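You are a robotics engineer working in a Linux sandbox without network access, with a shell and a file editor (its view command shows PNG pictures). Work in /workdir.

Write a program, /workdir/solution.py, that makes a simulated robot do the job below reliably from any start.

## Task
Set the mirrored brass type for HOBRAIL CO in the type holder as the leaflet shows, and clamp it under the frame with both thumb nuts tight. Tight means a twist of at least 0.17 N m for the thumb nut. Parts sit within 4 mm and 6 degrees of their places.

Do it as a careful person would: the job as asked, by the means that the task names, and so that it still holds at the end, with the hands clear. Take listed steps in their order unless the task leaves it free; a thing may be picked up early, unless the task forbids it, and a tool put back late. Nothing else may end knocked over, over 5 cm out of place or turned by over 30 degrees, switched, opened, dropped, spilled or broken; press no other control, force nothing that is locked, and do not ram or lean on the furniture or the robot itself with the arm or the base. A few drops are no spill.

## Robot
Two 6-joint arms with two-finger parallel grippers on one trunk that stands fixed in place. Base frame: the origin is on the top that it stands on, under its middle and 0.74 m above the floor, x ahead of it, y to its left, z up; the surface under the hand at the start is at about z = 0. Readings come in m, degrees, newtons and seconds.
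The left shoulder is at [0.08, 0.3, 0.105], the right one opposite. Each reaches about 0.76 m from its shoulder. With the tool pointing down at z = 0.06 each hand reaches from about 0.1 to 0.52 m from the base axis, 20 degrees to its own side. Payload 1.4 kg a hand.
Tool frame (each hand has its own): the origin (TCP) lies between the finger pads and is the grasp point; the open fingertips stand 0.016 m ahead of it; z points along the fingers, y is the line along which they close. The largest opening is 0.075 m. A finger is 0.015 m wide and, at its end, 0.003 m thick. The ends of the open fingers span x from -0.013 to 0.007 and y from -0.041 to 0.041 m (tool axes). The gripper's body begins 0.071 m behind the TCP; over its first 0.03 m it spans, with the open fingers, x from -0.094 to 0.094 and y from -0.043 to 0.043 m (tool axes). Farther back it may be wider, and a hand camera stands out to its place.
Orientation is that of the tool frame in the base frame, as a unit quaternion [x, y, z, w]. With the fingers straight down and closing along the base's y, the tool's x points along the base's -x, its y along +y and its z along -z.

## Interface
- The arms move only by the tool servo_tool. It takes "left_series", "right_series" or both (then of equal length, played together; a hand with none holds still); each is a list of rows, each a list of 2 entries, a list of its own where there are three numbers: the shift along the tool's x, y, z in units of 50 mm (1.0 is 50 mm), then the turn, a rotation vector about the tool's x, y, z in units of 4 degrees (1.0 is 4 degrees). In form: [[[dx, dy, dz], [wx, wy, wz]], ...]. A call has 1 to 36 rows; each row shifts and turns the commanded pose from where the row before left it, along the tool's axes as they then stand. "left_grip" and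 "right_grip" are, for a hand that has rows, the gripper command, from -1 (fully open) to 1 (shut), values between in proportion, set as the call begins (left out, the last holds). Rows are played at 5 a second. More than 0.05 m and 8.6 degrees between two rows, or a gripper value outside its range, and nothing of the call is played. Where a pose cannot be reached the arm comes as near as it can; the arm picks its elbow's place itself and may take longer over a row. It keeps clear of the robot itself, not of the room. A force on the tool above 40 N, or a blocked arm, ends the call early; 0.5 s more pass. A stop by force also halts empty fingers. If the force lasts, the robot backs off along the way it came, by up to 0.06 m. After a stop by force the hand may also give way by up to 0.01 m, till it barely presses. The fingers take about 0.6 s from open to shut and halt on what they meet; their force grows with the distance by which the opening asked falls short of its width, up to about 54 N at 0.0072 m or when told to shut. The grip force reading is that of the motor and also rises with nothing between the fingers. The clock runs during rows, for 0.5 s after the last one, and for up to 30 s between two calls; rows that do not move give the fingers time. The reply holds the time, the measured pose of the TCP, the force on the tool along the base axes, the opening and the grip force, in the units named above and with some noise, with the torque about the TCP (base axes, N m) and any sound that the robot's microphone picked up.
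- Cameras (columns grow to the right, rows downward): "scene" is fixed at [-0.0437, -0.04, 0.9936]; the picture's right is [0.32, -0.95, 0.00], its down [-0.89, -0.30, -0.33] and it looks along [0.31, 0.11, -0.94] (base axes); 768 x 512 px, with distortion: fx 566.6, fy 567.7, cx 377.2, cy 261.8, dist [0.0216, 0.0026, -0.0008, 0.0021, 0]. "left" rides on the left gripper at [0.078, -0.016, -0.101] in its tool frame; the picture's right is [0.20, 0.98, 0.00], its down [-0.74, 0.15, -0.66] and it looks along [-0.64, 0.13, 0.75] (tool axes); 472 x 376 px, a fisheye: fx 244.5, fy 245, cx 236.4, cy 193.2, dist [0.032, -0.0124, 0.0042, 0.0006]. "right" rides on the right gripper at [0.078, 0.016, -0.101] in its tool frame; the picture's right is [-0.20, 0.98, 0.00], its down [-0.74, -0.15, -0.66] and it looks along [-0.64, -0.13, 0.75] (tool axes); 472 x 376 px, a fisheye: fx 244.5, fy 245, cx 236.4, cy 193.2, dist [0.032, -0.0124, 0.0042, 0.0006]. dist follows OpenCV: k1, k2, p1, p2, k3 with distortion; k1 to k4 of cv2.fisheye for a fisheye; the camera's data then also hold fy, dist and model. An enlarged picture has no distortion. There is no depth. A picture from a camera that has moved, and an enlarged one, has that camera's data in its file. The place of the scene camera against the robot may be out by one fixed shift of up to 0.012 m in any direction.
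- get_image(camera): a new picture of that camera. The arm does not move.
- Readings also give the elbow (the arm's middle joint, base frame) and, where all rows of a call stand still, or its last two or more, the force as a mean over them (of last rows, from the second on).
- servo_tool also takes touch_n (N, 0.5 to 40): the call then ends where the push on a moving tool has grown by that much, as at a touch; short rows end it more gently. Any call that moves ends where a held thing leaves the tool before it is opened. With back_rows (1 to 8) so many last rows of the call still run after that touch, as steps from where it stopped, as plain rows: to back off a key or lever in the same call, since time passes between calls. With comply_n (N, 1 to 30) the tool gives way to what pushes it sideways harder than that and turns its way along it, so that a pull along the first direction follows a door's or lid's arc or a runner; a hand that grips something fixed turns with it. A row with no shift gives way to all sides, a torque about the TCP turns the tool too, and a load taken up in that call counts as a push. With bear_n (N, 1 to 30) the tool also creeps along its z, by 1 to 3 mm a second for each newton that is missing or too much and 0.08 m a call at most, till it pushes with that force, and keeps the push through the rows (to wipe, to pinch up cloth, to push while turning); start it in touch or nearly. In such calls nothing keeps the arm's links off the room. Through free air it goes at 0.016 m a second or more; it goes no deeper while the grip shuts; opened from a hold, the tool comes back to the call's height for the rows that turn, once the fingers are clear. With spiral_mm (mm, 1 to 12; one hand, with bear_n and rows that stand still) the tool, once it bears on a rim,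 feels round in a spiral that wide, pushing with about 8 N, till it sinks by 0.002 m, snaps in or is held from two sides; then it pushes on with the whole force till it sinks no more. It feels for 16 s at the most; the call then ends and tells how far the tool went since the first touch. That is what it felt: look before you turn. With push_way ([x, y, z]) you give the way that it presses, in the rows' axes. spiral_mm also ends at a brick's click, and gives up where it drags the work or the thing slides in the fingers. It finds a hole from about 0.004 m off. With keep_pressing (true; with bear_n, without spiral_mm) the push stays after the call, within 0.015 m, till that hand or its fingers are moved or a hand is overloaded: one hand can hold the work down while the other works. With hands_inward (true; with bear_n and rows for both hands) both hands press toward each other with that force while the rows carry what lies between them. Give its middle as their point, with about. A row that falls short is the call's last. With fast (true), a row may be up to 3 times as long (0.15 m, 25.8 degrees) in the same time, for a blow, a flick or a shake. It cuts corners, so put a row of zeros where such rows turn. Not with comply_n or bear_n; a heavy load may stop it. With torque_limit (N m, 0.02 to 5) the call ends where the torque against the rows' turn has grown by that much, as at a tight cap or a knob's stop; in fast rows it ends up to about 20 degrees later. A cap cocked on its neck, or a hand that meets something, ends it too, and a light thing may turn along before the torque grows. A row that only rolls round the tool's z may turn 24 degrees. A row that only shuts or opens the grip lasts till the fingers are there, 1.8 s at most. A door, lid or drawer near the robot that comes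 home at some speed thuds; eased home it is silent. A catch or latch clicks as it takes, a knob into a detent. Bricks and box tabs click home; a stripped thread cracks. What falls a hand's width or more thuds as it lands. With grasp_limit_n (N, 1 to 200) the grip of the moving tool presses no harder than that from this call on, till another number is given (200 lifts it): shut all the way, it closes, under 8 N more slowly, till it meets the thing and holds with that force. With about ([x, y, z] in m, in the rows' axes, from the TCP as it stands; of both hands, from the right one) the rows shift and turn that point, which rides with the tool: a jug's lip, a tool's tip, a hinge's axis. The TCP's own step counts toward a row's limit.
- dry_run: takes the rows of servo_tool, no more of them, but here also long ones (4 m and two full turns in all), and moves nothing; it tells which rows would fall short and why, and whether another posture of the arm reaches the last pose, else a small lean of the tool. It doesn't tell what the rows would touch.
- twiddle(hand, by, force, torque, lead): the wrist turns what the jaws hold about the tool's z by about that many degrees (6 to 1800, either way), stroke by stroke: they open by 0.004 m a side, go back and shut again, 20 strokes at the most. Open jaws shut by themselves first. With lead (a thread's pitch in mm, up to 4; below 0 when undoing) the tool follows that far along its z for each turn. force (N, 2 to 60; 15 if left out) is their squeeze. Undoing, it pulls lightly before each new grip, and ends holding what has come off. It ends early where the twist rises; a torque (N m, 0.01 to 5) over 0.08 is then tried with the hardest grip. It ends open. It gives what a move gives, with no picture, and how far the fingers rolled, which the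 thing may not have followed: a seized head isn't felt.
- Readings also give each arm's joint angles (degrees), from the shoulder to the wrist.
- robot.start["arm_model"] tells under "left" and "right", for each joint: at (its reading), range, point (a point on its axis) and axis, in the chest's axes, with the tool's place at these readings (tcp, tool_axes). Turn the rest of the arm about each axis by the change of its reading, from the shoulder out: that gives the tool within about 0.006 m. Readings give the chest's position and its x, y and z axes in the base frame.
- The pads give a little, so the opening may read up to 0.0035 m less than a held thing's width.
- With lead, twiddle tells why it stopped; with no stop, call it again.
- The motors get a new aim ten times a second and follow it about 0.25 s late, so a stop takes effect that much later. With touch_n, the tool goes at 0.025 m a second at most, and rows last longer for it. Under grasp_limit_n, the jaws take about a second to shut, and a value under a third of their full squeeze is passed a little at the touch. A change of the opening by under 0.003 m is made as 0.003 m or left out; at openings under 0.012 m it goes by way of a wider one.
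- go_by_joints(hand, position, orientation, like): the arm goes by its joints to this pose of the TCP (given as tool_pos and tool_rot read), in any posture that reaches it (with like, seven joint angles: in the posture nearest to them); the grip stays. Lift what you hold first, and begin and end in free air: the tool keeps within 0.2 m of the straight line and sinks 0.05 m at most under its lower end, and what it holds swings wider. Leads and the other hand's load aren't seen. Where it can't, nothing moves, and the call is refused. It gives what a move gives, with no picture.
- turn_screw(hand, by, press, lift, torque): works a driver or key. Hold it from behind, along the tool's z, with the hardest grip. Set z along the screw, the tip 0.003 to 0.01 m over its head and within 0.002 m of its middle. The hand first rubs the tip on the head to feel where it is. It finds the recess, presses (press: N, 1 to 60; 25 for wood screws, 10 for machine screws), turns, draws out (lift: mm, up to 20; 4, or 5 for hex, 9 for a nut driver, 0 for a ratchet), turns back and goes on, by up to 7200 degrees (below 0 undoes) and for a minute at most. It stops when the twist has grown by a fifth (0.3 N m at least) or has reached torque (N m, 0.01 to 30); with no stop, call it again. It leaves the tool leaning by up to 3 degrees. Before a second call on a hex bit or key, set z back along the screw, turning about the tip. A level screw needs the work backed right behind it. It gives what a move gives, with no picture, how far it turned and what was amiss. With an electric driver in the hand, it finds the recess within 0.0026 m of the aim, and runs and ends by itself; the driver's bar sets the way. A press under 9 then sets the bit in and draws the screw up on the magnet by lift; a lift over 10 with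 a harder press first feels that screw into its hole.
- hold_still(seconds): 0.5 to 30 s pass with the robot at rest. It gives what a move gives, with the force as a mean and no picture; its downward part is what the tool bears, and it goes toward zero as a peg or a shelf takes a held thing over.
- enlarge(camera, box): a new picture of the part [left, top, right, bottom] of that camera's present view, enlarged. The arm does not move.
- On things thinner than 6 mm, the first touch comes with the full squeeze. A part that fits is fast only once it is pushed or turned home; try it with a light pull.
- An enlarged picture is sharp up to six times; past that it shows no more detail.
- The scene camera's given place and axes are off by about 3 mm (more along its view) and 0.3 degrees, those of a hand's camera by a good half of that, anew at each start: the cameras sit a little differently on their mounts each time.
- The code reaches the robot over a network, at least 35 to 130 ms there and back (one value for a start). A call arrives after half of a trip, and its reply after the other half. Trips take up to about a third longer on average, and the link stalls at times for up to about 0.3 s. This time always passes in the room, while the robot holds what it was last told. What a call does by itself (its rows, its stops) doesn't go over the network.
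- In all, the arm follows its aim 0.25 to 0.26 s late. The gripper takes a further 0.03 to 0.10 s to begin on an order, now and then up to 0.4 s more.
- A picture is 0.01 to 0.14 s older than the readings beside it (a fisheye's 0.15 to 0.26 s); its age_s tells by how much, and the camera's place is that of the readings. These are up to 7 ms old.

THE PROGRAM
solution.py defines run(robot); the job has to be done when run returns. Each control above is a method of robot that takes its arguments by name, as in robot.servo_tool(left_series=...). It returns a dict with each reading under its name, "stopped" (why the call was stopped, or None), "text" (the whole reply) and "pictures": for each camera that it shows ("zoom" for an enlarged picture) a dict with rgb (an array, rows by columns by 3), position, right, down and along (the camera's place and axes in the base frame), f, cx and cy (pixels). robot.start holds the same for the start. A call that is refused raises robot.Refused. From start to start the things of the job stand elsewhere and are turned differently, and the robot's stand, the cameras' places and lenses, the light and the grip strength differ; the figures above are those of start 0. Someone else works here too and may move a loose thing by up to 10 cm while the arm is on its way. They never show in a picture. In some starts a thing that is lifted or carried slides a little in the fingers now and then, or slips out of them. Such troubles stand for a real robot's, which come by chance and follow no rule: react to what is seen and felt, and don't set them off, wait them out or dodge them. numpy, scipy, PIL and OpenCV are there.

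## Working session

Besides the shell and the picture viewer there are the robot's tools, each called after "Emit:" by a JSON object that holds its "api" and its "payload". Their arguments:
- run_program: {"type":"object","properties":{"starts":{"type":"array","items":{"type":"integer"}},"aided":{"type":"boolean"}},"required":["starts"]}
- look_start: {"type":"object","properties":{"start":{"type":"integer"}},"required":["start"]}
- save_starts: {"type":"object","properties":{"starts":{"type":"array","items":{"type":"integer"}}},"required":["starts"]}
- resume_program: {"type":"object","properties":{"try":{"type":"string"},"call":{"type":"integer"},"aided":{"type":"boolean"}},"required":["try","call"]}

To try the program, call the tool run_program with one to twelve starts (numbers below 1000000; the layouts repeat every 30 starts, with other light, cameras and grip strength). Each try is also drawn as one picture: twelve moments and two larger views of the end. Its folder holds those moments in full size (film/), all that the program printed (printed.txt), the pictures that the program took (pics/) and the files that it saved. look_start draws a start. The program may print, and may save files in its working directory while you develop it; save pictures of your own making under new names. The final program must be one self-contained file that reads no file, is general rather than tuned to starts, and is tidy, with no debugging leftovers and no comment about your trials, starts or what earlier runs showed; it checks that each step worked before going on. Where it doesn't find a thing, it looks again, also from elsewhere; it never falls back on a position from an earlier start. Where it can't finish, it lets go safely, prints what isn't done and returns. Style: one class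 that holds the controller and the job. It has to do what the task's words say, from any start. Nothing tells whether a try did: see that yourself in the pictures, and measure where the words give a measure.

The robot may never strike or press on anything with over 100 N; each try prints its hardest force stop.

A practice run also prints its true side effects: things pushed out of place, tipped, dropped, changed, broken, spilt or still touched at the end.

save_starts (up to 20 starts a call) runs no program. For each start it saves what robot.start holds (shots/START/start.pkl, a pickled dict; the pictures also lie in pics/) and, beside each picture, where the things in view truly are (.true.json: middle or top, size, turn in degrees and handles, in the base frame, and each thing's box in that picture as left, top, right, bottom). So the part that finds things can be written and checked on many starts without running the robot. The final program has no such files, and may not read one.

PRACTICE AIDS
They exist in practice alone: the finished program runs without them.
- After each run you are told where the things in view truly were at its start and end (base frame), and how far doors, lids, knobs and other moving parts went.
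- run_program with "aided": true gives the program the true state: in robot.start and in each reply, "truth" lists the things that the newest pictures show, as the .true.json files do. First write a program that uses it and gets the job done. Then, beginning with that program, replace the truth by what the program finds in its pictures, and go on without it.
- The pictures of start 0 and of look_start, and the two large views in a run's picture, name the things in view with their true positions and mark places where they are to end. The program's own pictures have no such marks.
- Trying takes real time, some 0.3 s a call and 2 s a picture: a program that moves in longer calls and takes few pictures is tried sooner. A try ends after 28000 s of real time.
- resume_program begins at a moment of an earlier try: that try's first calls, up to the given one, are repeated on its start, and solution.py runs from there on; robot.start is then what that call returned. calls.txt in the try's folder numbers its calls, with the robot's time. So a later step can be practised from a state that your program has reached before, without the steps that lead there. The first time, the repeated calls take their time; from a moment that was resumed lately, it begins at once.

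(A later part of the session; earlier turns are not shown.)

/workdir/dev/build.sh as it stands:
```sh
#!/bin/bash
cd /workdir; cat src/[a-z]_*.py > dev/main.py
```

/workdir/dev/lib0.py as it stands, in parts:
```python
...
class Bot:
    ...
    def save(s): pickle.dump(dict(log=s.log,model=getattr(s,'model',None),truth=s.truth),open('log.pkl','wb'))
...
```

```bash
cd /workdir && cat dev/harness.py dev/issues.sh dev/sum.sh dev/show.sh; cat dev/full.py; cat dev/one.py; cat dev/snaps.txt | tail -3; cat dev/ed.py
```

```text
import sys,time,pickle,os; sys.path.insert(0,'/workdir/dev')
from main import *
import main
from PIL import Image
np.set_printoptions(precision=2,suppress=True,linewidth=170)
def overlay(s,found,name,rgb=None):
    v=found.view; im=(np.exp(v.image)-25).clip(0,255); im=(255*(im/255)**.7).astype(np.uint8)
    u,ok=s.project(v,carry(found.pose,found.shape.points[found.shown]))
    for x,y in u[ok]: im[int(round(y)),int(round(x))]=(255,0,0); im[int(round(y)),int(round(x))+1]=(255,0,0)
    cv2.putText(im,f'{found.shape.name} {found.score:.2f} sh{found.share:.2f} st{found.strain:.1f}',(4,14),0,.45,(0,255,0),1)
    if name: Image.fromarray(im).save(name+'.jpg',quality=88)
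    return im
NAMES={**{c:f'letter {c.lower()} block' for c in 'HOBRAILC'},'_':'spacer block','nut':'thumb nut','holder':'type holder','frame':'clamp frame','board':'type board'}
class Dev(TypeSetter):
    def __init__(s,robot):
        s.truth=s.truth0=robot.start.get('truth'); s.n=0; s.calls=0; s.lf=open('dbg.txt','w'); s.t0=time.time()
        super().__init__(robot)
    def log(s,*a): print(f'[{s.calls} t={s.state["t"]:.0f}]',*a,file=s.lf,flush=True)
    def call(s,name,**k):
        r=super().call(name,**k); s.calls+=1
        if r.get('stopped'): s.log('STOP',name,r['stopped'][:200])
        if 'out of reach' in r.get('text',''): s.log('REACH',[l for l in r['text'].split('\n') if 'out of reach' in l][0][-110:])
        if r.get('truth'): s.truth=r['truth']
        if name=='twiddle': s.log('NUT twiddle',k['torque'],[l for l in r['text'].split('\n') if 'rolled' in l or 'strokes' in l],tn(s))
        s.last=r
        return r
    def true(s,name,where):
        c=[t for t in s.truth or [] if t['name']==NAMES[name]]
        if not c: return ''
        t=min(c,key=lambda t:np.linalg.norm(np.array(t['centre'][:2])*1000-where[:2,3]))
        return f"err {where[:2,3]-np.array(t['centre'][:2])*1000} yaw {(heading(where[:3,0])-t['yaw']+90)%180-90:.1f} tz {t['centre'][2]} tilt {t.get('tilt')}"
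    def show(s,tag,f):
        s.n+=1
        if f is None: s.log(s.n,tag,None); return
        overlay(s,f,f'v{s.n:03d}')
        v=f.view; pickle.dump(dict(png=cv2.imencode('.jpg',(np.exp(v.image)-24.5).clip(0,255).astype(np.uint8),[1,97])[1],view={k:x for k,x in vars(v).items() if k not in('image','device')},fit={k:x for k,x in vars(f).items() if k!='view'},truth=s.truth,tag=tag,state={k:x for k,x in s.state.items() if k not in('truth','text','pictures','arm_model')}),open(f'v{s.n:03d}.pkl','wb'))
        s.log(s.n,tag,f.view.camera,f.shape.name,f'sc {f.score:.2f} sh {f.share:.2f} st {f.strain:.1f}',difference(f.pose,f.guess).round(1),s.true(f.shape.name,f.pose) if f.shape.name in NAMES else '')
    def locate(s,view,part,*a,**k):
        f=super().locate(view,part,*a,**k); s.show('locate',f); return f
    def check_load(s,hand,view=None):
        keep,g0=s.keep,s.arms[hand].grasp; s.keep=view is None; ok=super().check_load(hand,view); s.keep=keep
        if view is not None:
            if g0 is not s.arms[hand].grasp: s.log('SLID',difference(inverse(s.arms[hand].grasp),inverse(g0)).round(1))
            return ok
        g=inverse(s.arms[hand].grasp); s.log('   load',ok,'w',round(s.opening(hand),1),'F',s.state[hand+'_finger_force'],'in tool',g[:3,3],turn_of(g@inverse(pose(turn=np.round(g[:3,:3])))) if abs(g[2,2])>.9 else '')
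        return ok
    keep=False
    def twist(s,*a,**k):
        r=super().twist(*a,**k); s.log('  twist',round(r),k,tn(s)); return r
    def start_nut(s,*a):
        r=super().start_nut(*a); s.log('NUT start',r,tn(s)); return r
    def true_rel(s,name,where):
        H=[t for t in s.truth or [] if 'holder' in t['name']]; c=[t for t in s.truth or [] if t['name']==NAMES[name]]
        if not H or not c: return ''
        t=min(c,key=lambda t:np.linalg.norm(np.array(t['centre'][:2])*1000-where[:2,3]))
        Hp=pose([*np.array(H[0]['centre'][:2])*1000,12],[0,0,H[0]['yaw']%180]); p=carry(inverse(Hp),np.array(t['centre'])*1000)
        return f"TRUE {p-[0,0,t['size'][2]*0+{'_':11.6,'nut':7.5,'frame':4}.get(name,12.5)]} tilt {t.get('tilt')}"
    def note(s,h,H,tag):
        if H is None: s.log('  ',tag,'no holder'); return
        B=s.held_in(h,H); t=turn_of(B@pose(turn=[0,0,180*(B[0,0]<0)]))
        s.log('  ',tag,'at',B[:3,3].round(1),t.round(1),'F',s.state[h+'_force'],s.true_rel(s.arms[h].load.shape.name,H@B))
    def see_holder(s,h,*a,**k):
        s.keep=True; r=super().see_holder(h,*a,**k); s.keep=False
        if s.arms[h].load is not None: s.note(h,r and r.pose,'')
        return r
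    def fit(s,*a,**k):
        f=super().fit(*a,**k); s.nfit=getattr(s,'nfit',0)+1
        if s.keep: s.show('fit',f)
        return f
    def best_fit(s,*a,**k):
        keep,s.keep,s.nfit=s.keep,False,0; f=super().best_fit(*a,**k); s.keep=keep
        if keep: s.show(f'fit x{s.nfit}',f)
        return f
    def plan(s,part,seat):
        t=time.time(); r=super().plan(part,seat)
        s.log('PLAN',part.shape.name,part.pose[:3,3].round(),r and (r.hand,r.grasp.axis,r.grasp.pose[:3,2].round(2),r.stop if r.stop is None else (r.stop[:3,3].round(),r.stop[2,:3].round(1))),f'{time.time()-t:.1f}s'); return r
    def search(s,*parts):
        t=time.time(); s.log('SEARCH',[p.shape.name for p in parts]); r=super().search(*parts)
        s.log('SEARCHED',r,f'{time.time()-t:.0f}s',[(p.shape.name,None if p.pose is None else (*p.pose[:2,3].round().astype(int).tolist(),round(p.pose[2,2]))) for p in s.loose()]); return r
    def spot(s,view,*a):
        s.nv=getattr(s,'nv',0)+1
        if view is not None and s.nv<400 and (view.camera!='scene' or s.nv<60): s.snapshot(f'spot{s.nv:02d}.pkl',sv=Record(**{**vars(view),'image':view.image.astype(np.float16)}),sa=a)
        r=super().spot(view,*a)
        if r: s.log('  spot',s.nv,view.camera,[(f.shape.name,f.pose[:2,3].round().astype(int).tolist(),round(f.pose[2,2]),round(float(f.merit),2)) for f in r])
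        return r
    def give_up(s,h,part,*a):
        s.log('GIVEUP',h,part.shape.name,'w',round(s.opening(h),1)); return super().give_up(h,part,*a)
    def draw_out(s,p):
        r=super().draw_out(p); s.log('RAKE drawn out',r); return r
    def set_block(s,h,b,a):
        r=super().set_block(h,b,a); s.log('SET',b.shape.name,h,r); return r
    def measure_line(s,h,b0):
        ok=super().measure_line(h,b0); r=[b for b in s.blocks if b.seat is not None]; x=-87.2; o=[]
        for b in s.blocks:
            w=b.shape.width
            if any(b is q for q in r):
                t=s.true_rel(b.shape.name,s.holder.pose@b.seat)
                o.append(f'{b.shape.name} {b.seat[0,3]-x-w/2:.1f},{b.seat[1,3]:.1f}'+(f'({float(t[6:].split()[0].rstrip("]"))-x-w/2:.1f})' if t and t[6]!=' ' else f'({float(t[6:].split()[0])-x-w/2:.1f})' if t else ''))
            x+=w
        s.log('LINE',ok,' '.join(o)); return ok
    def calibrate_mount(s,h):
        s.keep=True; r=super().calibrate_mount(h); s.keep=False; s.log('mount',h,r,s.arms[h].mount_error); return r
    def add_block(s,b):
        s.snapshot(f'snap{s.calls}.pkl'); return super().add_block(b)
    def add_frame(s):
        s.snapshot(f'snap{s.calls}.pkl'); r=super().add_frame(); s.log('FRAME',r); return r
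    def add_nut(s,*a):
        s.snapshot(f'snap{s.calls}.pkl'); r=super().add_nut(*a); s.log('NUT',r,tn(s)); return r
    def draw_holder(s):
        s.snapshot(f'snap{s.calls}.pkl'); a=s.holder.pose; super().draw_holder(); s.log('DRAW',difference(s.holder.pose,a))
    def inspect(s,c):
        s.log('  inspect',c.round()); return super().inspect(c)
    def find_long(s,p):
        r=super().find_long(p); s.log('LONG',p.shape.name,r,r and p.pose[:3,3].round()); return r
    def snapshot(s,name,**k):
        d={a:b for a,b in s.__dict__.items() if a not in('robot','lf','last')}; d['state']={a:b for a,b in s.state.items() if a!='pictures'}; d.update(k); pickle.dump(d,open(name,'wb'))
def restore(name,robot=None):
    s=Dev.__new__(Dev); s.__dict__.update(pickle.load(open(name,'rb'))); s.lf=open('dbg.txt','w') if robot else sys.stdout
    if robot: s.robot=robot; s.state=robot.start if 't' in robot.start else s.state
    return s
def from_truth(s):
    off=s.holder.pose[:2,3]-np.array([t for t in s.truth if 'holder' in t['name']][0]['centre'][:2])*1000
    pool=list(s.truth0)
    for p in s.blocks+s.nuts:
        c=[t for t in pool if t['name']==NAMES[p.shape.name]]
        if c: pool.remove(c[0]); p.pose=pose([*(np.array(c[0]['centre'][:2])*1000+off),12],[0,0,c[0]['yaw']])
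def refresh(s):
    """Gives an old snapshot the present shapes."""
    s.shapes={l:block_shape(l) for l in WIDTHS}; s.shapes.update(nut=nut_shape(),holder=holder_shape(),frame=frame_shape())
    for p in s.parts:
        p.shape=s.shapes[p.shape.name]
        for k,v in vars(s.make_part('nut')).items():
            if not hasattr(p,k): setattr(p,k,v)
    for a in s.arms.values():
        a.holder_seen=getattr(a,'holder_seen',None); a.misses=getattr(a,'misses',[])
        a.twists=np.zeros((6,4,4)); a.twists[:,:3,:3],a.twists[:,:3,3]=np.cross(np.eye(3),a.axes[:,None]),np.cross(a.points,a.axes)
    s.walls=s.surroundings()
    return s
def tn(s,name='nut'):
    H=[t for t in s.truth if 'holder' in t['name']]
    if not H: return 'no holder'
    Hp=pose([*np.array(H[0]['centre'][:2])*1000,12],[0,0,H[0]['yaw']%180])
    return [(carry(inverse(Hp),np.array(t['centre'])*1000-[0,0,7.5]).round(1).tolist(),t['yaw'],t['tilt']) for t in s.truth if t['name']==NAMES[name] and t['centre'][2]>.03]
def brief(s,h):
    t=s.last.get('text','').split('\n')
    return [l[:400] for l in t if not any(l.startswith(k) for k in('left_','right_','chest','t:'))],s.state[h+'_force'],s.state[h+'_wrist_torque'],s.joints(h),s.opening(h)
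def _rake(s,p):
    s.log('RAKE',p.shape.name,p.pose[:3,3].round()); r=TypeSetter.rake(s,p); s.log('RAKE done',r); return r
Dev.rake=_rake
#!/bin/bash
# only the unusual events of each run
for d in "$@"; do echo "== $d $(grep -E 'END' $d/dbg.txt | cut -c1-100) $(tail -3 $d/printed.txt | grep -iE 'error|Traceback' )"; grep -E "SLID|LINE False|RAKE|GIVEUP|SET .* False|STOP|REACH|FRAME False|NUT (start )?False|LONG .* False|SEARCHED False|PLAN.* None [0-9]|load False" $d/dbg.txt | grep -vE "STOP twiddle|torque against|the twist" | sed -E 's/array\(//g; s/ +/ /g; s/\.([], ])/\1/g' | cut -c1-${W:-130} | head -${N:-14}; done
#!/bin/bash
for d in "$@"; do echo "== $d"; grep -E "PLAN|SLID|RAKE|DRAW|LONG|SEARCHED|GIVEUP|SET|LINE|mount|STOP|REACH|FRAME|NUT" $d/dbg.txt | sed -E 's/array\(//g; s/ +/ /g; s/\.([], ])/\1/g' | cut -c1-${W:-150}; done
show () 
{ 
    awk -F'[][]' -v a=$2 -v b=$3 '{split($2,q," "); if (q[1]>=a && q[1]<=b) print}' runs/$1/dbg.txt | sed -E 's/array\(//g; s/ +/ /g; s/\[ /[/g' | grep -E "${4:- at |load|PLAN|SET|no holder}" | cut -c1-${5:-125}
}
import sys; sys.path.insert(0,'/workdir/dev')
from harness import *
def run(robot):
    s=Dev(robot); t=time.time()
    undone=s.work(); s.withdraw(); s.log('END',undone,f'{time.time()-t:.0f}s'); print(undone)
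import sys,glob; sys.path.insert(0,'/workdir/dev')
from harness import *
SNAPS=[l.strip() for l in open('/workdir/dev/snaps.txt') if l.strip()]
def pick_snap(robot):
    best=min(SNAPS,key=lambda f:abs(pickle.load(open('/workdir/runs/'+f,'rb'))['state']['t']-robot.start['t']))
    s=refresh(restore('/workdir/runs/'+best,robot)); s.log('SNAP',best); return s
def run(robot):
    s=pick_snap(robot)
    todo=[b for b in s.blocks if b.seat is None]
    if todo: print(s.add_block(todo[0]))
    elif s.frame.seat is None: print(s.add_frame())
    else: print([s.add_nut(n,x) for n,x in zip(s.nuts,(-STUD_X,STUD_X)) if n.seat is None])
030_start2/snap164.pkl
030_start17/snap318.pkl
def sub(p,*pairs):
    p='/workdir/'+p; s=open(p).read()
    for a,b in pairs:
        assert a in s,(p,a)
        s=s.replace(a,b)
    open(p,'w').write(s)
def method(p,name,new):
    """replace a whole method/function by name"""
    import re
    p='/workdir/'+p; s=open(p).read()
    m=re.search(r'^((    )?(@staticmethod\n    )?def '+name+r'\()',s,re.M); assert m,name
    ind='    ' if m.group(2) else ''
    e=re.search(r'\n\n+(?='+ind+r'(def |@|# ----|class ))',s[m.end():])
    end=m.end()+e.start() if e else len(s.rstrip('\n'))
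    s=s[:m.start()]+new.strip('\n')+s[end:] if new.strip() else s[:m.start()]+s[end:].lstrip('\n')
    open(p,'w').write(s)
```

```bash
cd /workdir && dev/build.sh && cp dev/main.py dev/last_good.py && cp dev/full.py solution.py && cat runs/037_start8/calls.txt | tail -60 | cut -c1-200; ls runs/037_start8
```

```text
819 1163.9 s servo_tool
820 1165.3 s servo_tool
821 1166.7 s servo_tool
822 1174.1 s servo_tool
823 1174.2 s enlarge
824 1175.7 s servo_tool
825 1175.8 s enlarge
826 1178.1 s servo_tool
827 1185.6 s servo_tool
828 1187.0 s servo_tool
829 1194.5 s servo_tool
830 1194.6 s enlarge
831 1197.2 s servo_tool
832 1205.5 s servo_tool
833 1206.9 s servo_tool
834 1214.3 s servo_tool
835 1214.4 s enlarge
836 1215.9 s servo_tool
837 1216.0 s enlarge
838 1218.5 s servo_tool
839 1226.8 s servo_tool
840 1228.2 s servo_tool
841 1235.6 s servo_tool
842 1235.7 s enlarge
843 1237.8 s servo_tool
844 1244.8 s servo_tool
845 1246.2 s servo_tool
846 1253.7 s servo_tool
847 1253.8 s enlarge
848 1255.4 s servo_tool
849 1255.5 s enlarge
850 1257.8 s servo_tool
851 1265.2 s servo_tool
852 1266.6 s servo_tool
853 1274.1 s servo_tool
854 1274.2 s enlarge
855 1275.8 s servo_tool
856 1275.8 s enlarge
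857 1278.1 s servo_tool
858 1286.8 s servo_tool
859 1288.2 s servo_tool
860 1295.6 s servo_tool
861 1295.7 s enlarge
862 1297.8 s servo_tool
863 1306.8 s servo_tool
864 1308.2 s servo_tool
865 1315.8 s servo_tool
866 1316.0 s enlarge
867 1317.5 s servo_tool
868 1317.6 s enlarge
869 1319.7 s servo_tool
870 1326.5 s servo_tool
871 1327.9 s servo_tool
872 1332.7 s servo_tool
873 1332.8 s enlarge
874 1334.6 s servo_tool
875 1336.2 s servo_tool
876 1344.1 s servo_tool
877 1344.9 s servo_tool
878 1347.9 s servo_tool
calls.txt
film
film.png
pics
printed.txt
solution.py
```

```bash
cd /workdir && ls runs/037_start8/pics | tail -6; python3 - <<'E'
from PIL import Image
import glob
f=sorted(glob.glob('/workdir/runs/037_start8/pics/*.png')+glob.glob('/workdir/runs/037_start8/pics/*.jpg'))[-3:]
print(f)
ims=[Image.open(x).convert('RGB') for x in f]
ims=[i.resize((400,int(400*i.height/i.width))) for i in ims]
W=Image.new('RGB',(1200,max(i.height for i in ims)))
for k,i in enumerate(ims): W.paste(i,(400*k,0))
W.save('/workdir/dev/t.png')
E
```

```text
925_zoom.json
925_zoom.png
927_zoom.json
927_zoom.png
933_zoom.json
933_zoom.png
['/workdir/runs/037_start8/pics/925_zoom.png', '/workdir/runs/037_start8/pics/927_zoom.png', '/workdir/runs/037_start8/pics/933_zoom.png']
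```

View /workdir/dev/t.png

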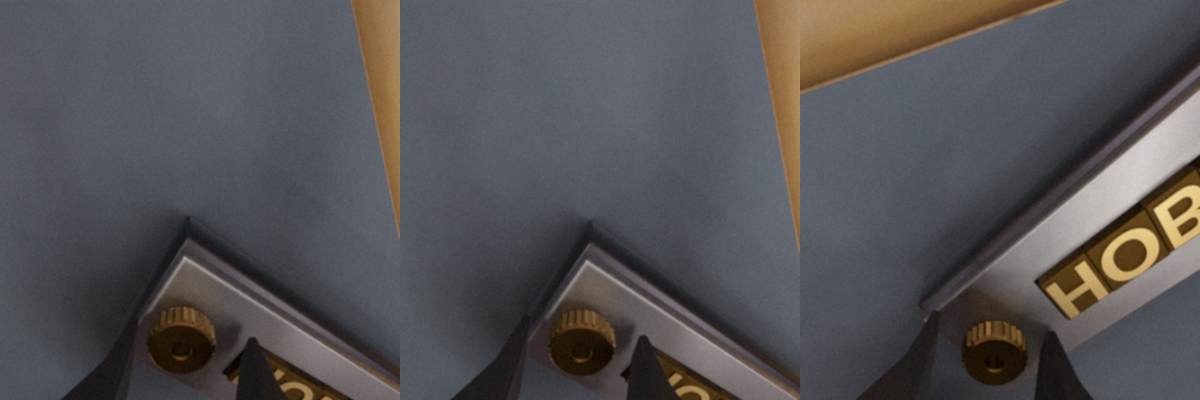

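Emit:
{"api": "run_program", "payload": {"starts": [8,1,10,11], "aided": true}}

```text
start 8: the program ran to its end; ended at 1158 s after 681 calls; force stops 0; side effects: none; picture: runs/038_start8/film.png
truly, at the start (base frame, m): type holder middle [0.167, 0.024, 0.03], turned 116.0 degrees; letter h block middle [0.19, -0.232, 0.024], turned -32.0 degrees; letter o block middle [0.261, 0.39, 0.024], turned -75.0 degrees; letter b block middle [0.358, -0.306, 0.024], turned 48.0 degrees; letter r block middle [0.308, 0.384, 0.024], turned 88.0 degrees; letter a block middle [0.142, 0.263, 0.024], turned 177.0 degrees; letter i block middle [0.421, -0.035, 0.024], turned 177.0 degrees; letter l block middle [0.432, -0.102, 0.024], turned -110.0 degrees; spacer block middle [0.205, 0.244, 0.024], turned 2.0 degrees; letter c block middle [0.22, -0.306, 0.024], turned 168.0 degrees; letter o block middle [0.36, 0.232, 0.024], turned -135.0 degrees; clamp frame middle [0.33, 0.04, 0.024], turned -90.0 degrees; thumb nut middle [0.399, 0.163, 0.02], turned 4.0 degrees; thumb nut middle [0.418, 0.042, 0.02], turned -137.0 degrees; type board middle [0.295, 0.04, 0.01], turned -90.0 degrees; type leaflet middle [0.565, 0.04, 0.133], turned -90.0 degrees
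truly, at the end (base frame, m): type holder middle [0.167, 0.023, 0.03], turned 116.0 degrees; letter h block middle [0.202, -0.046, 0.036], turned 116.0 degrees; letter o block middle [0.261, 0.39, 0.024], turned -75.0 degrees; letter b block middle [0.185, -0.013, 0.036], turned -63.0 degrees; letter r block middle [0.178, 0.002, 0.036], turned -63.0 degrees; letter a block middle [0.169, 0.019, 0.036], turned -63.0 degrees; letter i block middle [0.162, 0.034, 0.036], turned -63.0 degrees; letter l block middle [0.157, 0.046, 0.036], turned -63.0 degrees; spacer block middle [0.246, 0.051, 0.023], turned 0.0 degrees; letter c block middle [0.22, -0.306, 0.024], turned 168.0 degrees; letter o block middle [0.194, -0.029, 0.036], turned 117.0 degrees; clamp frame middle [0.33, 0.04, 0.024], turned -90.0 degrees; thumb nut middle [0.399, 0.163, 0.02], turned 4.0 degrees; thumb nut middle [0.418, 0.042, 0.02], turned -137.0 degrees; blue t-shirt middle [0.232, -0.569, 0.032], its own corners (two of the hem, then the upper outer ends) [[0.311, -0.565, 0.001], [0.239, -0.573, 0.001], [0.183, -0.471, 0.001], [0.287, -0.646, 0.001]], the middle of its top edge [0.148, -0.547, 0.005], 20% lying open
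['block spacer', 'block C', 'block O', 'frame', 'right nut', 'left nut']

start 1: the program ran to its end; ended at 1709 s after 991 calls; force stops 0; side effects: none; picture: runs/038_start1/film.png
truly, at the start (base frame, m): type holder middle [0.238, 0.018, 0.03], turned -108.0 degrees; letter h block middle [0.195, -0.214, 0.024], turned -19.0 degrees; letter o block middle [0.319, 0.417, 0.024], turned -143.0 degrees; letter b block middle [0.428, -0.162, 0.024], turned -102.0 degrees; letter r block middle [0.406, 0.411, 0.024], turned -139.0 degrees; letter a block middle [0.2, 0.303, 0.024], turned -160.0 degrees; letter i block middle [0.493, 0.01, 0.024], turned -126.0 degrees; letter l block middle [0.448, 0.112, 0.024], turned -32.0 degrees; spacer block middle [0.185, 0.338, 0.024], turned -98.0 degrees; letter c block middle [0.34, -0.208, 0.024], turned 144.0 degrees; letter o block middle [0.491, 0.097, 0.024], turned 173.0 degrees; clamp frame middle [0.38, 0.09, 0.024], turned -90.0 degrees; thumb nut middle [0.439, 0.197, 0.02], turned 96.0 degrees; thumb nut middle [0.412, -0.079, 0.02], turned 61.0 degrees; type board middle [0.345, 0.09, 0.01], turned -90.0 degrees; blue t-shirt middle [0.282, -0.519, 0.032], its own corners (two of the hem, then the upper outer ends) [[0.361, -0.515, 0.001], [0.289, -0.523, 0.001], [0.233, -0.421, 0.001], [0.337, -0.596, 0.001]], the middle of its top edge [0.198, -0.497, 0.005], 20% lying open
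truly, at the end (base frame, m): type holder middle [0.237, 0.017, 0.03], turned -108.0 degrees; letter h block middle [0.214, -0.057, 0.036], turned 72.0 degrees; letter o block middle [0.261, 0.088, 0.036], turned 72.0 degrees; letter b block middle [0.225, -0.022, 0.036], turned -108.0 degrees; letter r block middle [0.23, -0.007, 0.036], turned -108.0 degrees; letter a block middle [0.236, 0.012, 0.036], turned -108.0 degrees; letter i block middle [0.241, 0.028, 0.036], turned -108.0 degrees; letter l block middle [0.245, 0.04, 0.036], turned -108.0 degrees; spacer block middle [0.25, 0.053, 0.036], turned -108.0 degrees; letter c block middle [0.255, 0.069, 0.036], turned -108.0 degrees; letter o block middle [0.219, -0.039, 0.036], turned 72.0 degrees; clamp frame middle [0.238, 0.017, 0.038], turned -108.0 degrees; thumb nut middle [0.273, 0.126, 0.049], turned 18.0 degrees; thumb nut middle [0.202, -0.093, 0.049], turned -139.0 degrees; blue t-shirt middle [0.282, -0.519, 0.032], its own corners (two of the hem, then the upper outer ends) [[0.361, -0.515, 0.001], [0.289, -0.523, 0.001], [0.233, -0.421, 0.001], [0.337, -0.596, 0.001]], the middle of its top edge [0.198, -0.497, 0.005], 20% lying open
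[]

start 10: the program ran to its end; ended at 1254 s after 776 calls; force stops 0; side effects: none; picture: runs/038_start10/film.png
truly, at the start (base frame, m): type holder middle [0.239, 0.081, 0.03], turned -110.0 degrees; letter h block middle [0.319, -0.278, 0.024], turned 91.0 degrees; letter o block middle [0.267, 0.438, 0.024], turned -85.0 degrees; letter b block middle [0.413, -0.238, 0.024], turned 0.0 degrees; letter r block middle [0.345, 0.475, 0.024], turned 29.0 degrees; letter a block middle [0.219, 0.312, 0.024], turned -144.0 degrees; letter i block middle [0.466, -0.113, 0.024], turned 12.0 degrees; letter l block middle [0.352, -0.062, 0.024], turned -167.0 degrees; spacer block middle [0.172, 0.339, 0.024], turned -35.0 degrees; letter c block middle [0.181, -0.183, 0.024], turned 113.0 degrees; letter o block middle [0.331, 0.277, 0.024], turned -113.0 degrees; clamp frame middle [0.365, 0.1, 0.024], turned -90.0 degrees; thumb nut middle [0.45, 0.147, 0.02], turned -71.0 degrees; thumb nut middle [0.446, 0.215, 0.02], turned -72.0 degrees; type board middle [0.33, 0.1, 0.01], turned -90.0 degrees; blue t-shirt middle [0.282, -0.519, 0.032], its own corners (two of the hem, then the upper outer ends) [[0.361, -0.515, 0.001], [0.289, -0.523, 0.001], [0.233, -0.421, 0.001], [0.337, -0.596, 0.001]], the middle of its top edge [0.198, -0.497, 0.005], 20% lying open
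truly, at the end (base frame, m): type holder middle [0.234, 0.059, 0.03], turned -109.0 degrees; letter h block middle [0.209, -0.014, 0.036], turned 71.0 degrees; letter o block middle [0.267, 0.438, 0.024], turned -85.0 degrees; letter b block middle [0.221, 0.021, 0.036], turned -109.0 degrees; letter r block middle [0.226, 0.036, 0.036], turned -109.0 degrees; letter a block middle [0.233, 0.054, 0.036], turned -109.0 degrees; letter i block middle [0.238, 0.07, 0.036], turned 71.0 degrees; letter l block middle [0.243, 0.083, 0.036], turned -109.0 degrees; spacer block middle [0.247, 0.096, 0.036], turned 72.0 degrees; letter c block middle [0.319, -0.263, 0.024], turned 84.0 degrees; letter o block middle [0.215, 0.004, 0.036], turned 71.0 degrees; clamp frame middle [0.364, 0.099, 0.024], turned -90.0 degrees; thumb nut middle [0.45, 0.146, 0.02], turned -71.0 degrees; thumb nut middle [0.446, 0.214, 0.02], turned -72.0 degrees; blue t-shirt middle [0.282, -0.519, 0.032], its own corners (two of the hem, then the upper outer ends) [[0.361, -0.515, 0.001], [0.289, -0.523, 0.001], [0.233, -0.421, 0.001], [0.337, -0.596, 0.001]], the middle of its top edge [0.198, -0.497, 0.005], 20% lying open; type board middle [0.329, 0.099, 0.01], turned -90.0 degrees
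['block spacer', 'block C', 'block O', 'frame', 'right nut', 'left nut']

start 11: the program ran to its end; ended at 1545 s after 951 calls; force stops 0; side effects: none; picture: runs/038_start11/film.png
truly, at the start (base frame, m): type holder middle [0.275, 0.09, 0.03], turned -90.0 degrees; letter h block middle [0.312, -0.283, 0.024], turned -13.0 degrees; letter o block middle [0.269, 0.446, 0.024], turned -33.0 degrees; letter b block middle [0.446, -0.166, 0.024], turned -10.0 degrees; letter r block middle [0.449, 0.392, 0.024], turned 66.0 degrees; letter a block middle [0.217, 0.33, 0.024], turned -130.0 degrees; letter i block middle [0.474, 0.015, 0.024], turned -42.0 degrees; letter l block middle [0.329, 0.023, 0.024], turned -150.0 degrees; spacer block middle [0.29, 0.335, 0.024], turned -90.0 degrees; letter c block middle [0.213, -0.189, 0.024], turned -146.0 degrees; letter o block middle [0.482, 0.28, 0.024], turned -91.0 degrees; clamp frame middle [0.38, 0.09, 0.024], turned -90.0 degrees; thumb nut middle [0.478, 0.181, 0.02], turned -115.0 degrees; thumb nut middle [0.33, -0.051, 0.02], turned -90.0 degrees; type board middle [0.345, 0.09, 0.01], turned -90.0 degrees; blue t-shirt middle [0.282, -0.519, 0.032], its own corners (two of the hem, then the upper outer ends) [[0.361, -0.515, 0.001], [0.289, -0.523, 0.001], [0.233, -0.421, 0.001], [0.337, -0.596, 0.001]], the middle of its top edge [0.198, -0.497, 0.005], 20% lying open
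truly, at the end (base frame, m): type holder middle [0.274, 0.089, 0.03], turned -90.0 degrees; letter h block middle [0.273, 0.011, 0.036], turned 90.0 degrees; letter o block middle [0.274, 0.165, 0.036], turned -90.0 degrees; letter b block middle [0.274, 0.049, 0.036], turned -90.0 degrees; letter r block middle [0.274, 0.065, 0.036], turned -90.0 degrees; letter a block middle [0.274, 0.084, 0.036], turned -90.0 degrees; letter i block middle [0.274, 0.101, 0.036], turned -90.0 degrees; letter l block middle [0.274, 0.114, 0.036], turned -90.0 degrees; spacer block middle [0.274, 0.128, 0.036], turned 90.0 degrees; letter c block middle [0.274, 0.144, 0.036], turned -90.0 degrees; letter o block middle [0.273, 0.031, 0.036], turned 90.0 degrees; clamp frame middle [0.274, 0.089, 0.038], turned -90.0 degrees; thumb nut middle [0.274, 0.204, 0.049], turned -29.0 degrees; thumb nut middle [0.273, -0.026, 0.049], turned 161.0 degrees; blue t-shirt middle [0.282, -0.519, 0.032], its own corners (two of the hem, then the upper outer ends) [[0.361, -0.515, 0.001], [0.289, -0.523, 0.001], [0.233, -0.421, 0.001], [0.337, -0.596, 0.001]], the middle of its top edge [0.198, -0.497, 0.005], 20% lying open
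[]
```

```bash
cd /workdir && N=24 dev/issues.sh runs/038_start8 runs/038_start10; N=8 dev/issues.sh runs/038_start1 runs/038_start11
```

```text
== runs/038_start8 [681 t=1158] END ['block spacer', 'block C', 'block O', 'frame', 'right nut', 'left nut'] 924s 
[36 t=85] REACH hed as far as the arm can: row 22 (row 22: the arm would meet the other arm; short by 0.016 m and 7.0 degrees)
[37 t=86] REACH ached as far as the arm can: row 2 (row 2: the arm would meet the other arm; short by 0.017 m and 8.0 degrees)
[38 t=87] REACH ached as far as the arm can: row 2 (row 2: the arm would meet the other arm; short by 0.016 m and 7.0 degrees)
[41 t=88] REACH ached as far as the arm can: row 1 (row 1: the arm would meet the other arm; short by 0.009 m and 0.0 degrees)
[42 t=89] REACH oached as far as the arm can: row 1 (row 1: the arm would meet the other arm; short by 0.01 m and 0.0 degrees)
[43 t=90] REACH ached as far as the arm can: row 1 (row 1: the arm would meet the other arm; short by 0.008 m and 1.0 degrees)
[46 t=91] REACH ached as far as the arm can: row 1 (row 1: the arm would meet the other arm; short by 0.011 m and 0.0 degrees)
[47 t=92] REACH ached as far as the arm can: row 1 (row 1: the arm would meet the other arm; short by 0.011 m and 0.0 degrees)
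[48 t=93] REACH oached as far as the arm can: row 1 (row 1: the arm would meet the other arm; short by 0.01 m and 2.0 degrees)
[51 t=94] REACH ached as far as the arm can: row 1 (row 1: the arm would meet the other arm; short by 0.011 m and 0.0 degrees)
[52 t=95] REACH ached as far as the arm can: row 1 (row 1: the arm would meet the other arm; short by 0.011 m and 0.0 degrees)
[53 t=96] REACH ached as far as the arm can: row 1 (row 1: the arm would meet the other arm; short by 0.011 m and 2.0 degrees)
[56 t=97] REACH ached as far as the arm can: row 1 (row 1: the arm would meet the other arm; short by 0.011 m and 0.0 degrees)
[57 t=98] REACH ached as far as the arm can: row 1 (row 1: the arm would meet the other arm; short by 0.011 m and 0.0 degrees)
[58 t=99] REACH ached as far as the arm can: row 1 (row 1: the arm would meet the other arm; short by 0.011 m and 2.0 degrees)
[61 t=100] REACH ached as far as the arm can: row 1 (row 1: the arm would meet the other arm; short by 0.011 m and 0.0 degrees)
[62 t=101] REACH ached as far as the arm can: row 1 (row 1: the arm would meet the other arm; short by 0.011 m and 0.0 degrees)
[63 t=102] REACH ached as far as the arm can: row 1 (row 1: the arm would meet the other arm; short by 0.011 m and 2.0 degrees)
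[66 t=103] REACH ached as far as the arm can: row 1 (row 1: the arm would meet the other arm; short by 0.011 m and 0.0 degrees)
[67 t=104] REACH ached as far as the arm can: row 1 (row 1: the arm would meet the other arm; short by 0.011 m and 0.0 degrees)
[68 t=105] REACH ached as far as the arm can: row 1 (row 1: the arm would meet the other arm; short by 0.011 m and 2.0 degrees)
[71 t=106] REACH ached as far as the arm can: row 1 (row 1: the arm would meet the other arm; short by 0.021 m and 1.0 degrees)
[72 t=107] REACH oached as far as the arm can: row 1 (row 1: the arm would meet the other arm; short by 0.02 m and 2.0 degrees)
[73 t=108] REACH ached as far as the arm can: row 1 (row 1: the arm would meet the other arm; short by 0.021 m and 3.0 degrees)
== runs/038_start10 [776 t=1254] END ['block spacer', 'block C', 'block O', 'frame', 'right nut', 'left nut'] 1088s 
[255 t=402] GIVEUP left R w 31.3
[510 t=727] LINE False H 3.7,0.5(1.0) O 3.8,0.2(0.7) B 11.5,0.0(0.7) R 11.6,0.2(0.4) A 11.6,0.1(0.3) I 11.7,0.3(0.1) L 16.3,0.2(0.
[512 t=733] LINE False H 3.7,0.5(1.0) O 3.8,0.2(0.7) B 11.5,0.0(0.7) R 11.6,0.2(0.4) A 11.6,0.1(0.3) I 11.7,0.3(0.1) L 16.3,0.2(0.
[514 t=736] LINE False H 3.7,0.5(1.0) O 3.8,0.2(0.7) B 11.5,0.0(0.7) R 11.6,0.2(0.4) A 11.6,0.1(0.3) I 11.7,0.3(0.1) L 16.3,0.2(0.
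[555 t=811] PLAN _ [ 97 -313 23] None 27.7s
[555 t=811] RAKE drawn out False
[555 t=811] RAKE _ [ 97 -313 23]
[555 t=811] RAKE done False
[557 t=844] REACH ed as far as the arm can: row 5 (row 5: the arm would meet the robot's body; short by 0.009 m and 5.0 degrees)
[558 t=845] REACH ed as far as the arm can: row 2 (row 2: the arm would meet the robot's body; short by 0.011 m and 6.0 degrees)
[559 t=846] REACH ed as far as the arm can: row 1 (row 1: the arm would meet the robot's body; short by 0.004 m and 5.0 degrees)
[608 t=931] PLAN _ [ 81 -274 23] None 18.4s
[625 t=969] GIVEUP right C w 18.0
[632 t=979] PLAN _ [ 81 -274 23] None 18.6s
[632 t=979] RAKE drawn out False
[632 t=979] RAKE _ [ 81 -274 23]
[632 t=979] RAKE done False
[775 t=1250] SEARCHED False 159s [('_', None), ('C', (315, -256, 1)), ('O', (253, 446, 1)), ('nut', (436, 222, 1)), ('nut', (439, 
== runs/038_start1 [991 t=1709] END [] 1383s 
[215 t=404] GIVEUP left O w 32.8
[442 t=752] SET R left False
[599 t=962] SET L left False
[737 t=1138] SET O left False
[879 t=1424] STOP servo_tool stopped in row 11 (right hand): the torque grew by the amount asked; the commanded pose is now the me
[976 t=1663] STOP servo_tool stopped in row 30 (left hand): the torque grew by the amount asked; the commanded pose is now the mea
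== runs/038_start11 [951 t=1546] END [] 1329s 
[155 t=312] GIVEUP right H w 32.7
[459 t=699] LINE False H 0.2,-0.0(0.2) O 0.2,0.2(-0.1) B 0.3,-0.0(-0.1) R 7.2,0.1(0.7) A 7.2,0.0(1.4)
[586 t=855] LINE False H 0.2,-0.2(1.2) O 0.2,0.2(0.9) B 0.3,-0.2(0.9) R 7.2,0.1(0.7) A 7.2,-0.3(0.4) I 10.2,0.1(0.4) L 10.2,0.2(1.
[677 t=979] SET O left False
[845 t=1267] STOP servo_tool stopped in row 30 (right hand): the torque grew by the amount asked; the commanded pose is now the me
[936 t=1502] STOP servo_tool stopped in row 21 (left hand): the torque grew by the amount asked; the commanded pose is now the mea
```

```bash
cd /workdir && . dev/show.sh; show 038_start8 0 36 . 150 | tail -14; echo ...; grep -v "meet the other arm" runs/038_start8/dbg.txt > /tmp/x.txt; grep "meet the other arm" runs/038_start8/dbg.txt | tail -1 | cut -c1-40; grep -E "PLAN|SET|LINE|GIVEUP|SEARCHED|RAKE|mount|REACH|STOP" /tmp/x.txt | sed -E 's/array\(//g; s/ +/ /g; s/\.([], ])/\1/g' | cut -c1-150 | tail -42
```

```text
[16 t=36] 5 locate left holder sc 0.81 sh 0.94 st 3.6 [-7.8 -16. -1.5 -2.4 1.4 -0.3] err [-3.81 -26.5 ] yaw 0.2 tz 0.03 tilt 0
[18 t=41] 6 locate left frame sc 0.82 sh 0.44 st 2.3 [-8. 2.3 2.1 0.2 0. 0.4] err [-3.41 -7.83] yaw 0.5 tz 0.024 tilt 0
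[19 t=41] 7 locate left holder sc 0.87 sh 0.49 st 2.9 [-10.6 -1.8 -2.4 0.5 0.5 0.4] err [-6.69 -12.24] yaw 0.9 tz 0.03 tilt 0
[21 t=47] 8 locate left frame sc 0.72 sh 0.93 st 2.5 [0.8 2. 3.6 0.7 -0.8 -0.4] err [5.4 -8.19] yaw -0.3 tz 0.024 tilt 0
[22 t=47] 9 locate left holder sc 0.75 sh 0.83 st 1.7 [-0.1 3. 0.9 -0.3 -0.1 -0.5] err [3.9 -7.51] yaw -0.1 tz 0.03 tilt 0
[24 t=56] 10 locate left frame sc 0.88 sh 0.75 st 1.7 [-0.5 2.9 0.1 -0. 0.5 0.5] err [4.18 -7.29] yaw 0.7 tz 0.024 tilt 0
[25 t=56] 11 locate left holder sc 0.69 sh 0.79 st 3.0 [-3.4 -3.5 -3.7 0.5 -0.3 0.5] err [0.59 -13.96] yaw 1.0 tz 0.03 tilt 0
[27 t=63] 12 locate left frame sc 0.86 sh 1.00 st 2.5 [-0.8 1.6 4.4 0.2 -0.2 -0.1] err [3.87 -8.61] yaw 0.1 tz 0.024 tilt 0
[28 t=63] 13 locate left holder sc 0.86 sh 0.20 st 1.0 [-0.2 -0.4 -1.5 -0.2 0. -0. ] err [3.79 -10.84] yaw 0.4 tz 0.03 tilt 0
[31 t=75] 14 fit right pads sc 1.00 sh 1.00 st 2.3 [-1.2 -2.5 3.6 -0. 0. 0. ] 
[31 t=75] mount right True [-1.16 2.48 3.63]
[34 t=79] 15 locate right frame sc 0.66 sh 0.73 st 3.0 [-15.4 -11. 16. 1. -2.1 -0.4] err [-10.76 -21.17] yaw -0.2 tz 0.024 tilt 0
[35 t=79] 16 locate right holder sc 0.86 sh 0.76 st 2.3 [-12.5 29.7 4.2 3. -0.4 2.5] err [-8.55 19.25] yaw 3.0 tz 0.03 tilt 0
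[36 t=85] REACH hed as far as the arm can: row 22 (row 22: the arm would meet the other arm; short by 0.016 m and 7.0 degrees)
...
[73 t=108] REACH ached as far as the arm
[10 t=21] mount left True [1.84 1.45 1.58]
[31 t=75] mount right True [-1.16 2.48 3.63]
[160 t=286] SEARCHED True 196s [('H', (185, -245, 1)), ('O', (364, 229, 1)), ('B', (353, -327, 1)), ('R', (312, 382, 1)), ('A', (145, 258, 1)), ('I', 
[160 t=286] PLAN H [ 185 -245 12] ('right', 1, [ 0, 0, -1]), None) 0.1s
[199 t=333] SET H right True
[201 t=334] LINE True H 0.2,-0.1(0.8)
[201 t=334] PLAN O [364 229 12] ('left', 1, [ 0, 0, -1]), None) 0.1s
[235 t=390] SET O left True
[237 t=391] LINE True H 0.2,-0.2(2.1) O 2.5,-0.0(3.9)
[237 t=391] PLAN B [ 353 -327 12] ('right', 1, [ 0.26, 0 , -0.97]), None) 0.0s
[273 t=451] REACH as the arm can: row 1 (row 1: the arm can't take that pose from this posture; short by 0.0 m and 4.0 degrees)
[274 t=453] SET B right True
[276 t=454] LINE True H 0.2,-0.3(-0.1) O 0.2,-0.2(0.8) B 0.3,0.0(0.6)
[276 t=454] PLAN R [312 382 12] ('left', 1, [ 0, 0, -1]), None) 0.1s
[319 t=513] SET R left True
[321 t=515] LINE True H 0.2,-0.4(-0.1) O 0.2,-0.3(0.8) B 1.3,0.0(0.6) R 4.9,-0.1(4.6)
[321 t=515] PLAN A [145 258 12] ('left', 1, [ 0.61, 0 , -0.79]), ([218, 105, 12]), [0, 0, 1]))) 3.4s
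[339 t=543] PLAN A [218 103 12] ('left', 1, [ 0, 0, -1]), None) 0.1s
[380 t=593] SET A left True
[382 t=594] LINE True H 0.2,-0.4(-0.1) O 0.2,-0.3(-0.6) B 0.3,-0.0(-0.3) R 0.3,-0.2(0.1) A 0.4,-0.1(0.9)
[382 t=594] PLAN I [427 -47 12] ('right', 1, [-0.26, 0 , -0.97]), None) 0.1s
[422 t=653] SET I right True
[424 t=654] LINE True H 0.2,-0.6(-0.1) O 0.2,-0.5(-0.6) B 0.3,-0.1(-0.3) R 0.3,-0.1(0.1) A 0.4,-0.0(0.0) I 0.4,-0.1(-0.4)
[424 t=654] PLAN L [ 431 -123 12] ('right', 1, [ 0, 0, -1]), None) 0.0s
[467 t=707] SET L right True
[469 t=709] LINE True H 0.2,-0.9(0.8) O 0.2,-0.6(0.3) B 0.3,-0.0(0.6) R 0.3,-0.0(1.0) A 0.4,0.0(0.9) I 0.4,-0.0(0.5) L 0.4,-0.4(0.4)
[469 t=709] PLAN _ [209 239 35] ('left', 0, [ 0 , -0.61, 0.79]), ([ 309, -214, 24]), [ 0 , 1 , -0.1]))) 29.3s
[496 t=772] PLAN _ [ 310 -222 24] ('right', 0, [ 0 , -0.97, 0.26]), ([249, 33, 24]), [ 0 , 1 , -0.1]))) 30.2s
[552 t=917] REACH as far as the arm can: row 31 (row 31: the arm would meet the robot's body; short by 0.018 m and 2.0 degrees)
[553 t=918] REACH ed as far as the arm can: row 2 (row 2: the arm would meet the robot's body; short by 0.026 m and 3.0 degrees)
[554 t=919] REACH ed as far as the arm can: row 2 (row 2: the arm would meet the robot's body; short by 0.026 m and 3.0 degrees)
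[644 t=1098] REACH as far as the arm can: row 21 (row 21: the arm would meet the robot's body; short by 0.013 m and 4.0 degrees)
[645 t=1099] REACH ed as far as the arm can: row 2 (row 2: the arm would meet the robot's body; short by 0.017 m and 5.0 degrees)
[646 t=1100] REACH ed as far as the arm can: row 1 (row 1: the arm would meet the robot's body; short by 0.003 m and 5.0 degrees)
[680 t=1151] SEARCHED False 184s [('_', None), ('C', (216, -320, 1)), ('O', (264, 387, 1)), ('nut', (404, 158, 1)), ('nut', (455, -333, 0))]
```

```bash
cd /workdir && grep -E "spot.*'_'" runs/038_start8/dbg.txt | sed -E 's/ +/ /g' | cut -c1-200; . dev/show.sh; show 038_start8 469 530 . 150 | grep -v "^.*inspect" | head -40; cat dev/sheet.py; ls dev
```

```text
[92 t=111] spot 14 scene [('A', [145, 253], 1, 0.95), ('R', [312, 375], 1, 0.99), ('_', [209, 234], 1, 0.83), ('O', [264, 381], 1, 0.77)]
[92 t=111] spot 15 scene [('A', [145, 253], 1, 0.96), ('_', [209, 234], 1, 0.83)]
[115 t=187] spot 32 left [('_', [209, 239], -1, 0.76)]
[496 t=772] spot 96 left [('_', [310, -222], 0, 0.72)]
[544 t=871] spot 109 scene [('_', [33, 16], 1, 0.6)]
[544 t=871] spot 112 scene [('_', [33, 17], 1, 0.59)]
[555 t=919] spot 130 scene [('_', [250, 30], 0, 0.71)]
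[555 t=919] spot 131 scene [('_', [31, 17], -1, 0.64)]
[555 t=919] spot 133 scene [('_', [250, 30], 0, 0.71)]
[555 t=919] spot 134 scene [('_', [34, 16], -1, 0.61)]
[469 t=709] 182 fit x7 right holder sc 0.77 sh 0.93 st 2.4 [-1.3 -0.4 2.4 0.6 -0.1 0.1] err [1.51 -3.54] yaw 0.3 tz 0.03 tilt 0
[469 t=709] LINE True H 0.2,-0.9(0.8) O 0.2,-0.6(0.3) B 0.3,-0.0(0.6) R 0.3,-0.0(1.0) A 0.4,0.0(0.9) I 0.4,-0.0(0.5) L 0.4,-0.4(0.4)
[469 t=709] PLAN _ [209. 239. 35.] ('left', 0, [0. , -0.61, 0.79]), ([309., -214., 24.]), [0. , 1. , -0.1]))) 29.3s
[473 t=748] 183 locate left _ sc 0.72 sh 1.00 st 3.9 [-0.4 0.5 -2.3 -0.1 -1.7 -2.9] err [3.01 -7.71] yaw 0.0 tz 0.024 tilt 0
[475 t=749] 184 locate left _ sc 0.67 sh 1.00 st 2.3 [-0.7 1.8 -0.7 -0.2 1. 0.3] err [2.02 -5.71] yaw 0.3 tz 0.024 tilt 0
[477 t=751] 185 locate left _ sc 0.66 sh 1.00 st 1.9 [0.9 1.5 0.2 -0.1 0.8 -0.2] err [3.1 -4.62] yaw 0.1 tz 0.024 tilt 0
[479 t=752] 186 locate left _ sc 0.75 sh 1.00 st 4.6 [0.6 -3.3 -1.2 -0.2 -2. 0. ] err [3.67 -8.15] yaw 0.1 tz 0.024 tilt 0
[481 t=754] 187 locate left _ sc 0.66 sh 1.00 st 2.1 [-1.1 2.3 0.4 -0.1 0.8 -0.3] err [2.43 -5.28] yaw -0.2 tz 0.024 tilt 0
[483 t=755] 188 locate left _ sc 0.65 sh 1.00 st 1.9 [0.4 0.6 0.5 -0.2 0.8 0.4] err [2.88 -5.05] yaw 0.1 tz 0.024 tilt 0
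[485 t=756] 189 locate left _ sc 0.75 sh 1.00 st 4.5 [0.6 -2.8 -1.1 -0.1 -1.9 0.2] err [3.37 -7.94] yaw 0.3 tz 0.024 tilt 0
[489 t=761] 190 fit left _ sc 0.66 sh 0.47 st 1.8 [1.3 -0.3 0. 2.5 0.2 0. ] err [3.97 -7.56] yaw -0.8 tz 0.066 tilt 0
[489 t=761] 191 fit x8 left _ sc 0.76 sh 0.49 st 3.6 [1.7 1.2 -10.1 1. 0.3 0. ] err [4.46 -6.03] yaw -0.9 tz 0.066 tilt 0
[489 t=761] load True w 12.6 F 27.8 in tool [0.39 1.94 15.13] 
[491 t=766] 192 fit left _ sc 0.72 sh 0.54 st 2.2 [-0.6 -0.8 -0.2 6.1 0.2 -0.1] err [5.15 -11.24] yaw 0.0 tz 0.055 tilt 65
[491 t=766] 193 fit x9 left _ sc 0.74 sh 0.42 st 1.5 [-1.1 -0.8 -0.4 -2.9 0.1 0.1] err [4.6 -11.27] yaw 0.1 tz 0.055 tilt 65
[491 t=766] load True w 12.6 F 27.7 in tool [-0.19 1.35 15.73] 
[496 t=772] spot 96 left [('_', [310, -222], 0, 0.72)]
[496 t=772] PLAN _ [310. -222. 24.] ('right', 0, [0. , -0.97, 0.26]), ([249., 33., 24.]), [0. , 1. , -0.1]))) 30.2s
[501 t=816] 194 locate right _ sc 0.74 sh 1.00 st 2.8 [-11.2 1.1 -1.7 0.1 0. -0.1] err [-4.09 -21.89] yaw -0.0 tz 0.023 tilt 97
[503 t=818] 195 locate right _ sc 0.68 sh 1.00 st 1.4 [0.3 0.6 -1.6 0.2 0.2 0.5] err [-3.6 -21.32] yaw 0.5 tz 0.023 tilt 97
[505 t=819] 196 locate right _ sc 0.77 sh 1.00 st 0.8 [-0.9 -1.4 -0.1 -0.1 0.1 -0.7] err [-4.5 -22.79] yaw -0.2 tz 0.023 tilt 97
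[507 t=820] 197 locate right _ sc 0.75 sh 1.00 st 0.8 [0.1 0.5 -0.4 0.1 0.3 0.1] err [-4.38 -22.23] yaw -0.2 tz 0.023 tilt 97
[511 t=825] 198 fit right _ sc 0.85 sh 0.67 st 2.7 [-2.1 0.7 0.1 0.2 0. -0. ] err [-3.31 -22.46] yaw -0.0 tz 0.064 tilt 97
[511 t=825] 199 fit x3 right _ sc 0.85 sh 0.67 st 2.6 [-2.1 0.7 0.1 0.3 0.1 -0. ] err [-3.3 -22.44] yaw -0.0 tz 0.064 tilt 97
[511 t=825] load True w 12.6 F 26.8 in tool [13.45 2.09 12.02] 
[513 t=830] 200 fit right _ sc 0.86 sh 0.67 st 0.9 [0.3 0.7 -0.5 0.5 -0.1 0.2] err [3.28 -17.14] yaw 0.2 tz 0.065 tilt 98
[513 t=830] 201 fit x3 right _ sc 0.86 sh 0.67 st 0.6 [0.3 0.8 -0.5 0.3 -0.1 0.2] err [3.29 -17.08] yaw 0.1 tz 0.065 tilt 98
[513 t=830] load True w 12.6 F 27.4 in tool [12.81 1.81 12.61] 
[518 t=836] SEARCH ['_']
import sys
from PIL import Image, ImageDraw
def sheet(files,out,cols=3,scale=1.0):
    ims=[Image.open(f).convert('RGB') for f in files]
    w=int(max(i.width for i in ims)*scale);h=int(max(i.height for i in ims)*scale)
    W=Image.new('RGB',(w*min(cols,len(ims)),h*((len(ims)+cols-1)//cols)))
    for j,i in enumerate(ims):
        i=i.resize((int(i.width*scale),int(i.height*scale)),Image.LANCZOS)
        ImageDraw.Draw(i).text((2,2),files[j].split('/')[-1],fill=(0,255,0))
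        W.paste(i,((j%cols)*w,(j//cols)*h))
    W.save(out)
if __name__=='__main__':
    sheet(sys.argv[4:],sys.argv[1],int(sys.argv[2]),float(sys.argv[3]))
__pycache__
a.png
b.png
ba.py
ba2.py
ba3.py
bench.py
blocks.pkl
build.sh
ed.py
err2_11.pkl
err2_3.pkl
err2_4.pkl
err_11.pkl
err_3.pkl
err_4.pkl
fit1.py
fit2.py
fit3.py
fit4.py
fit5.py
fit6.py
fit7.py
fit8.py
fit_11.pkl
fit_3.pkl
fit_4.pkl
full.py
geo0.py
harness.py
issues.sh
last_good.py
lib0.py
main.py
o.png
one.py
s.png
sheet.py
sheet0.png
sheet1.png
show.sh
snaps.txt
spot_009_start0.png
spot_009_start14.png
src_bak1
src_bak2
src_rough
sum.sh
t.png
t_col.py
t_e.py
t_k.py
t_nut.py
t_one.py
t_p.py
t_p2.py
t_r.py
t_spot.py
t_tiles.py
v1.py
vis.py
```

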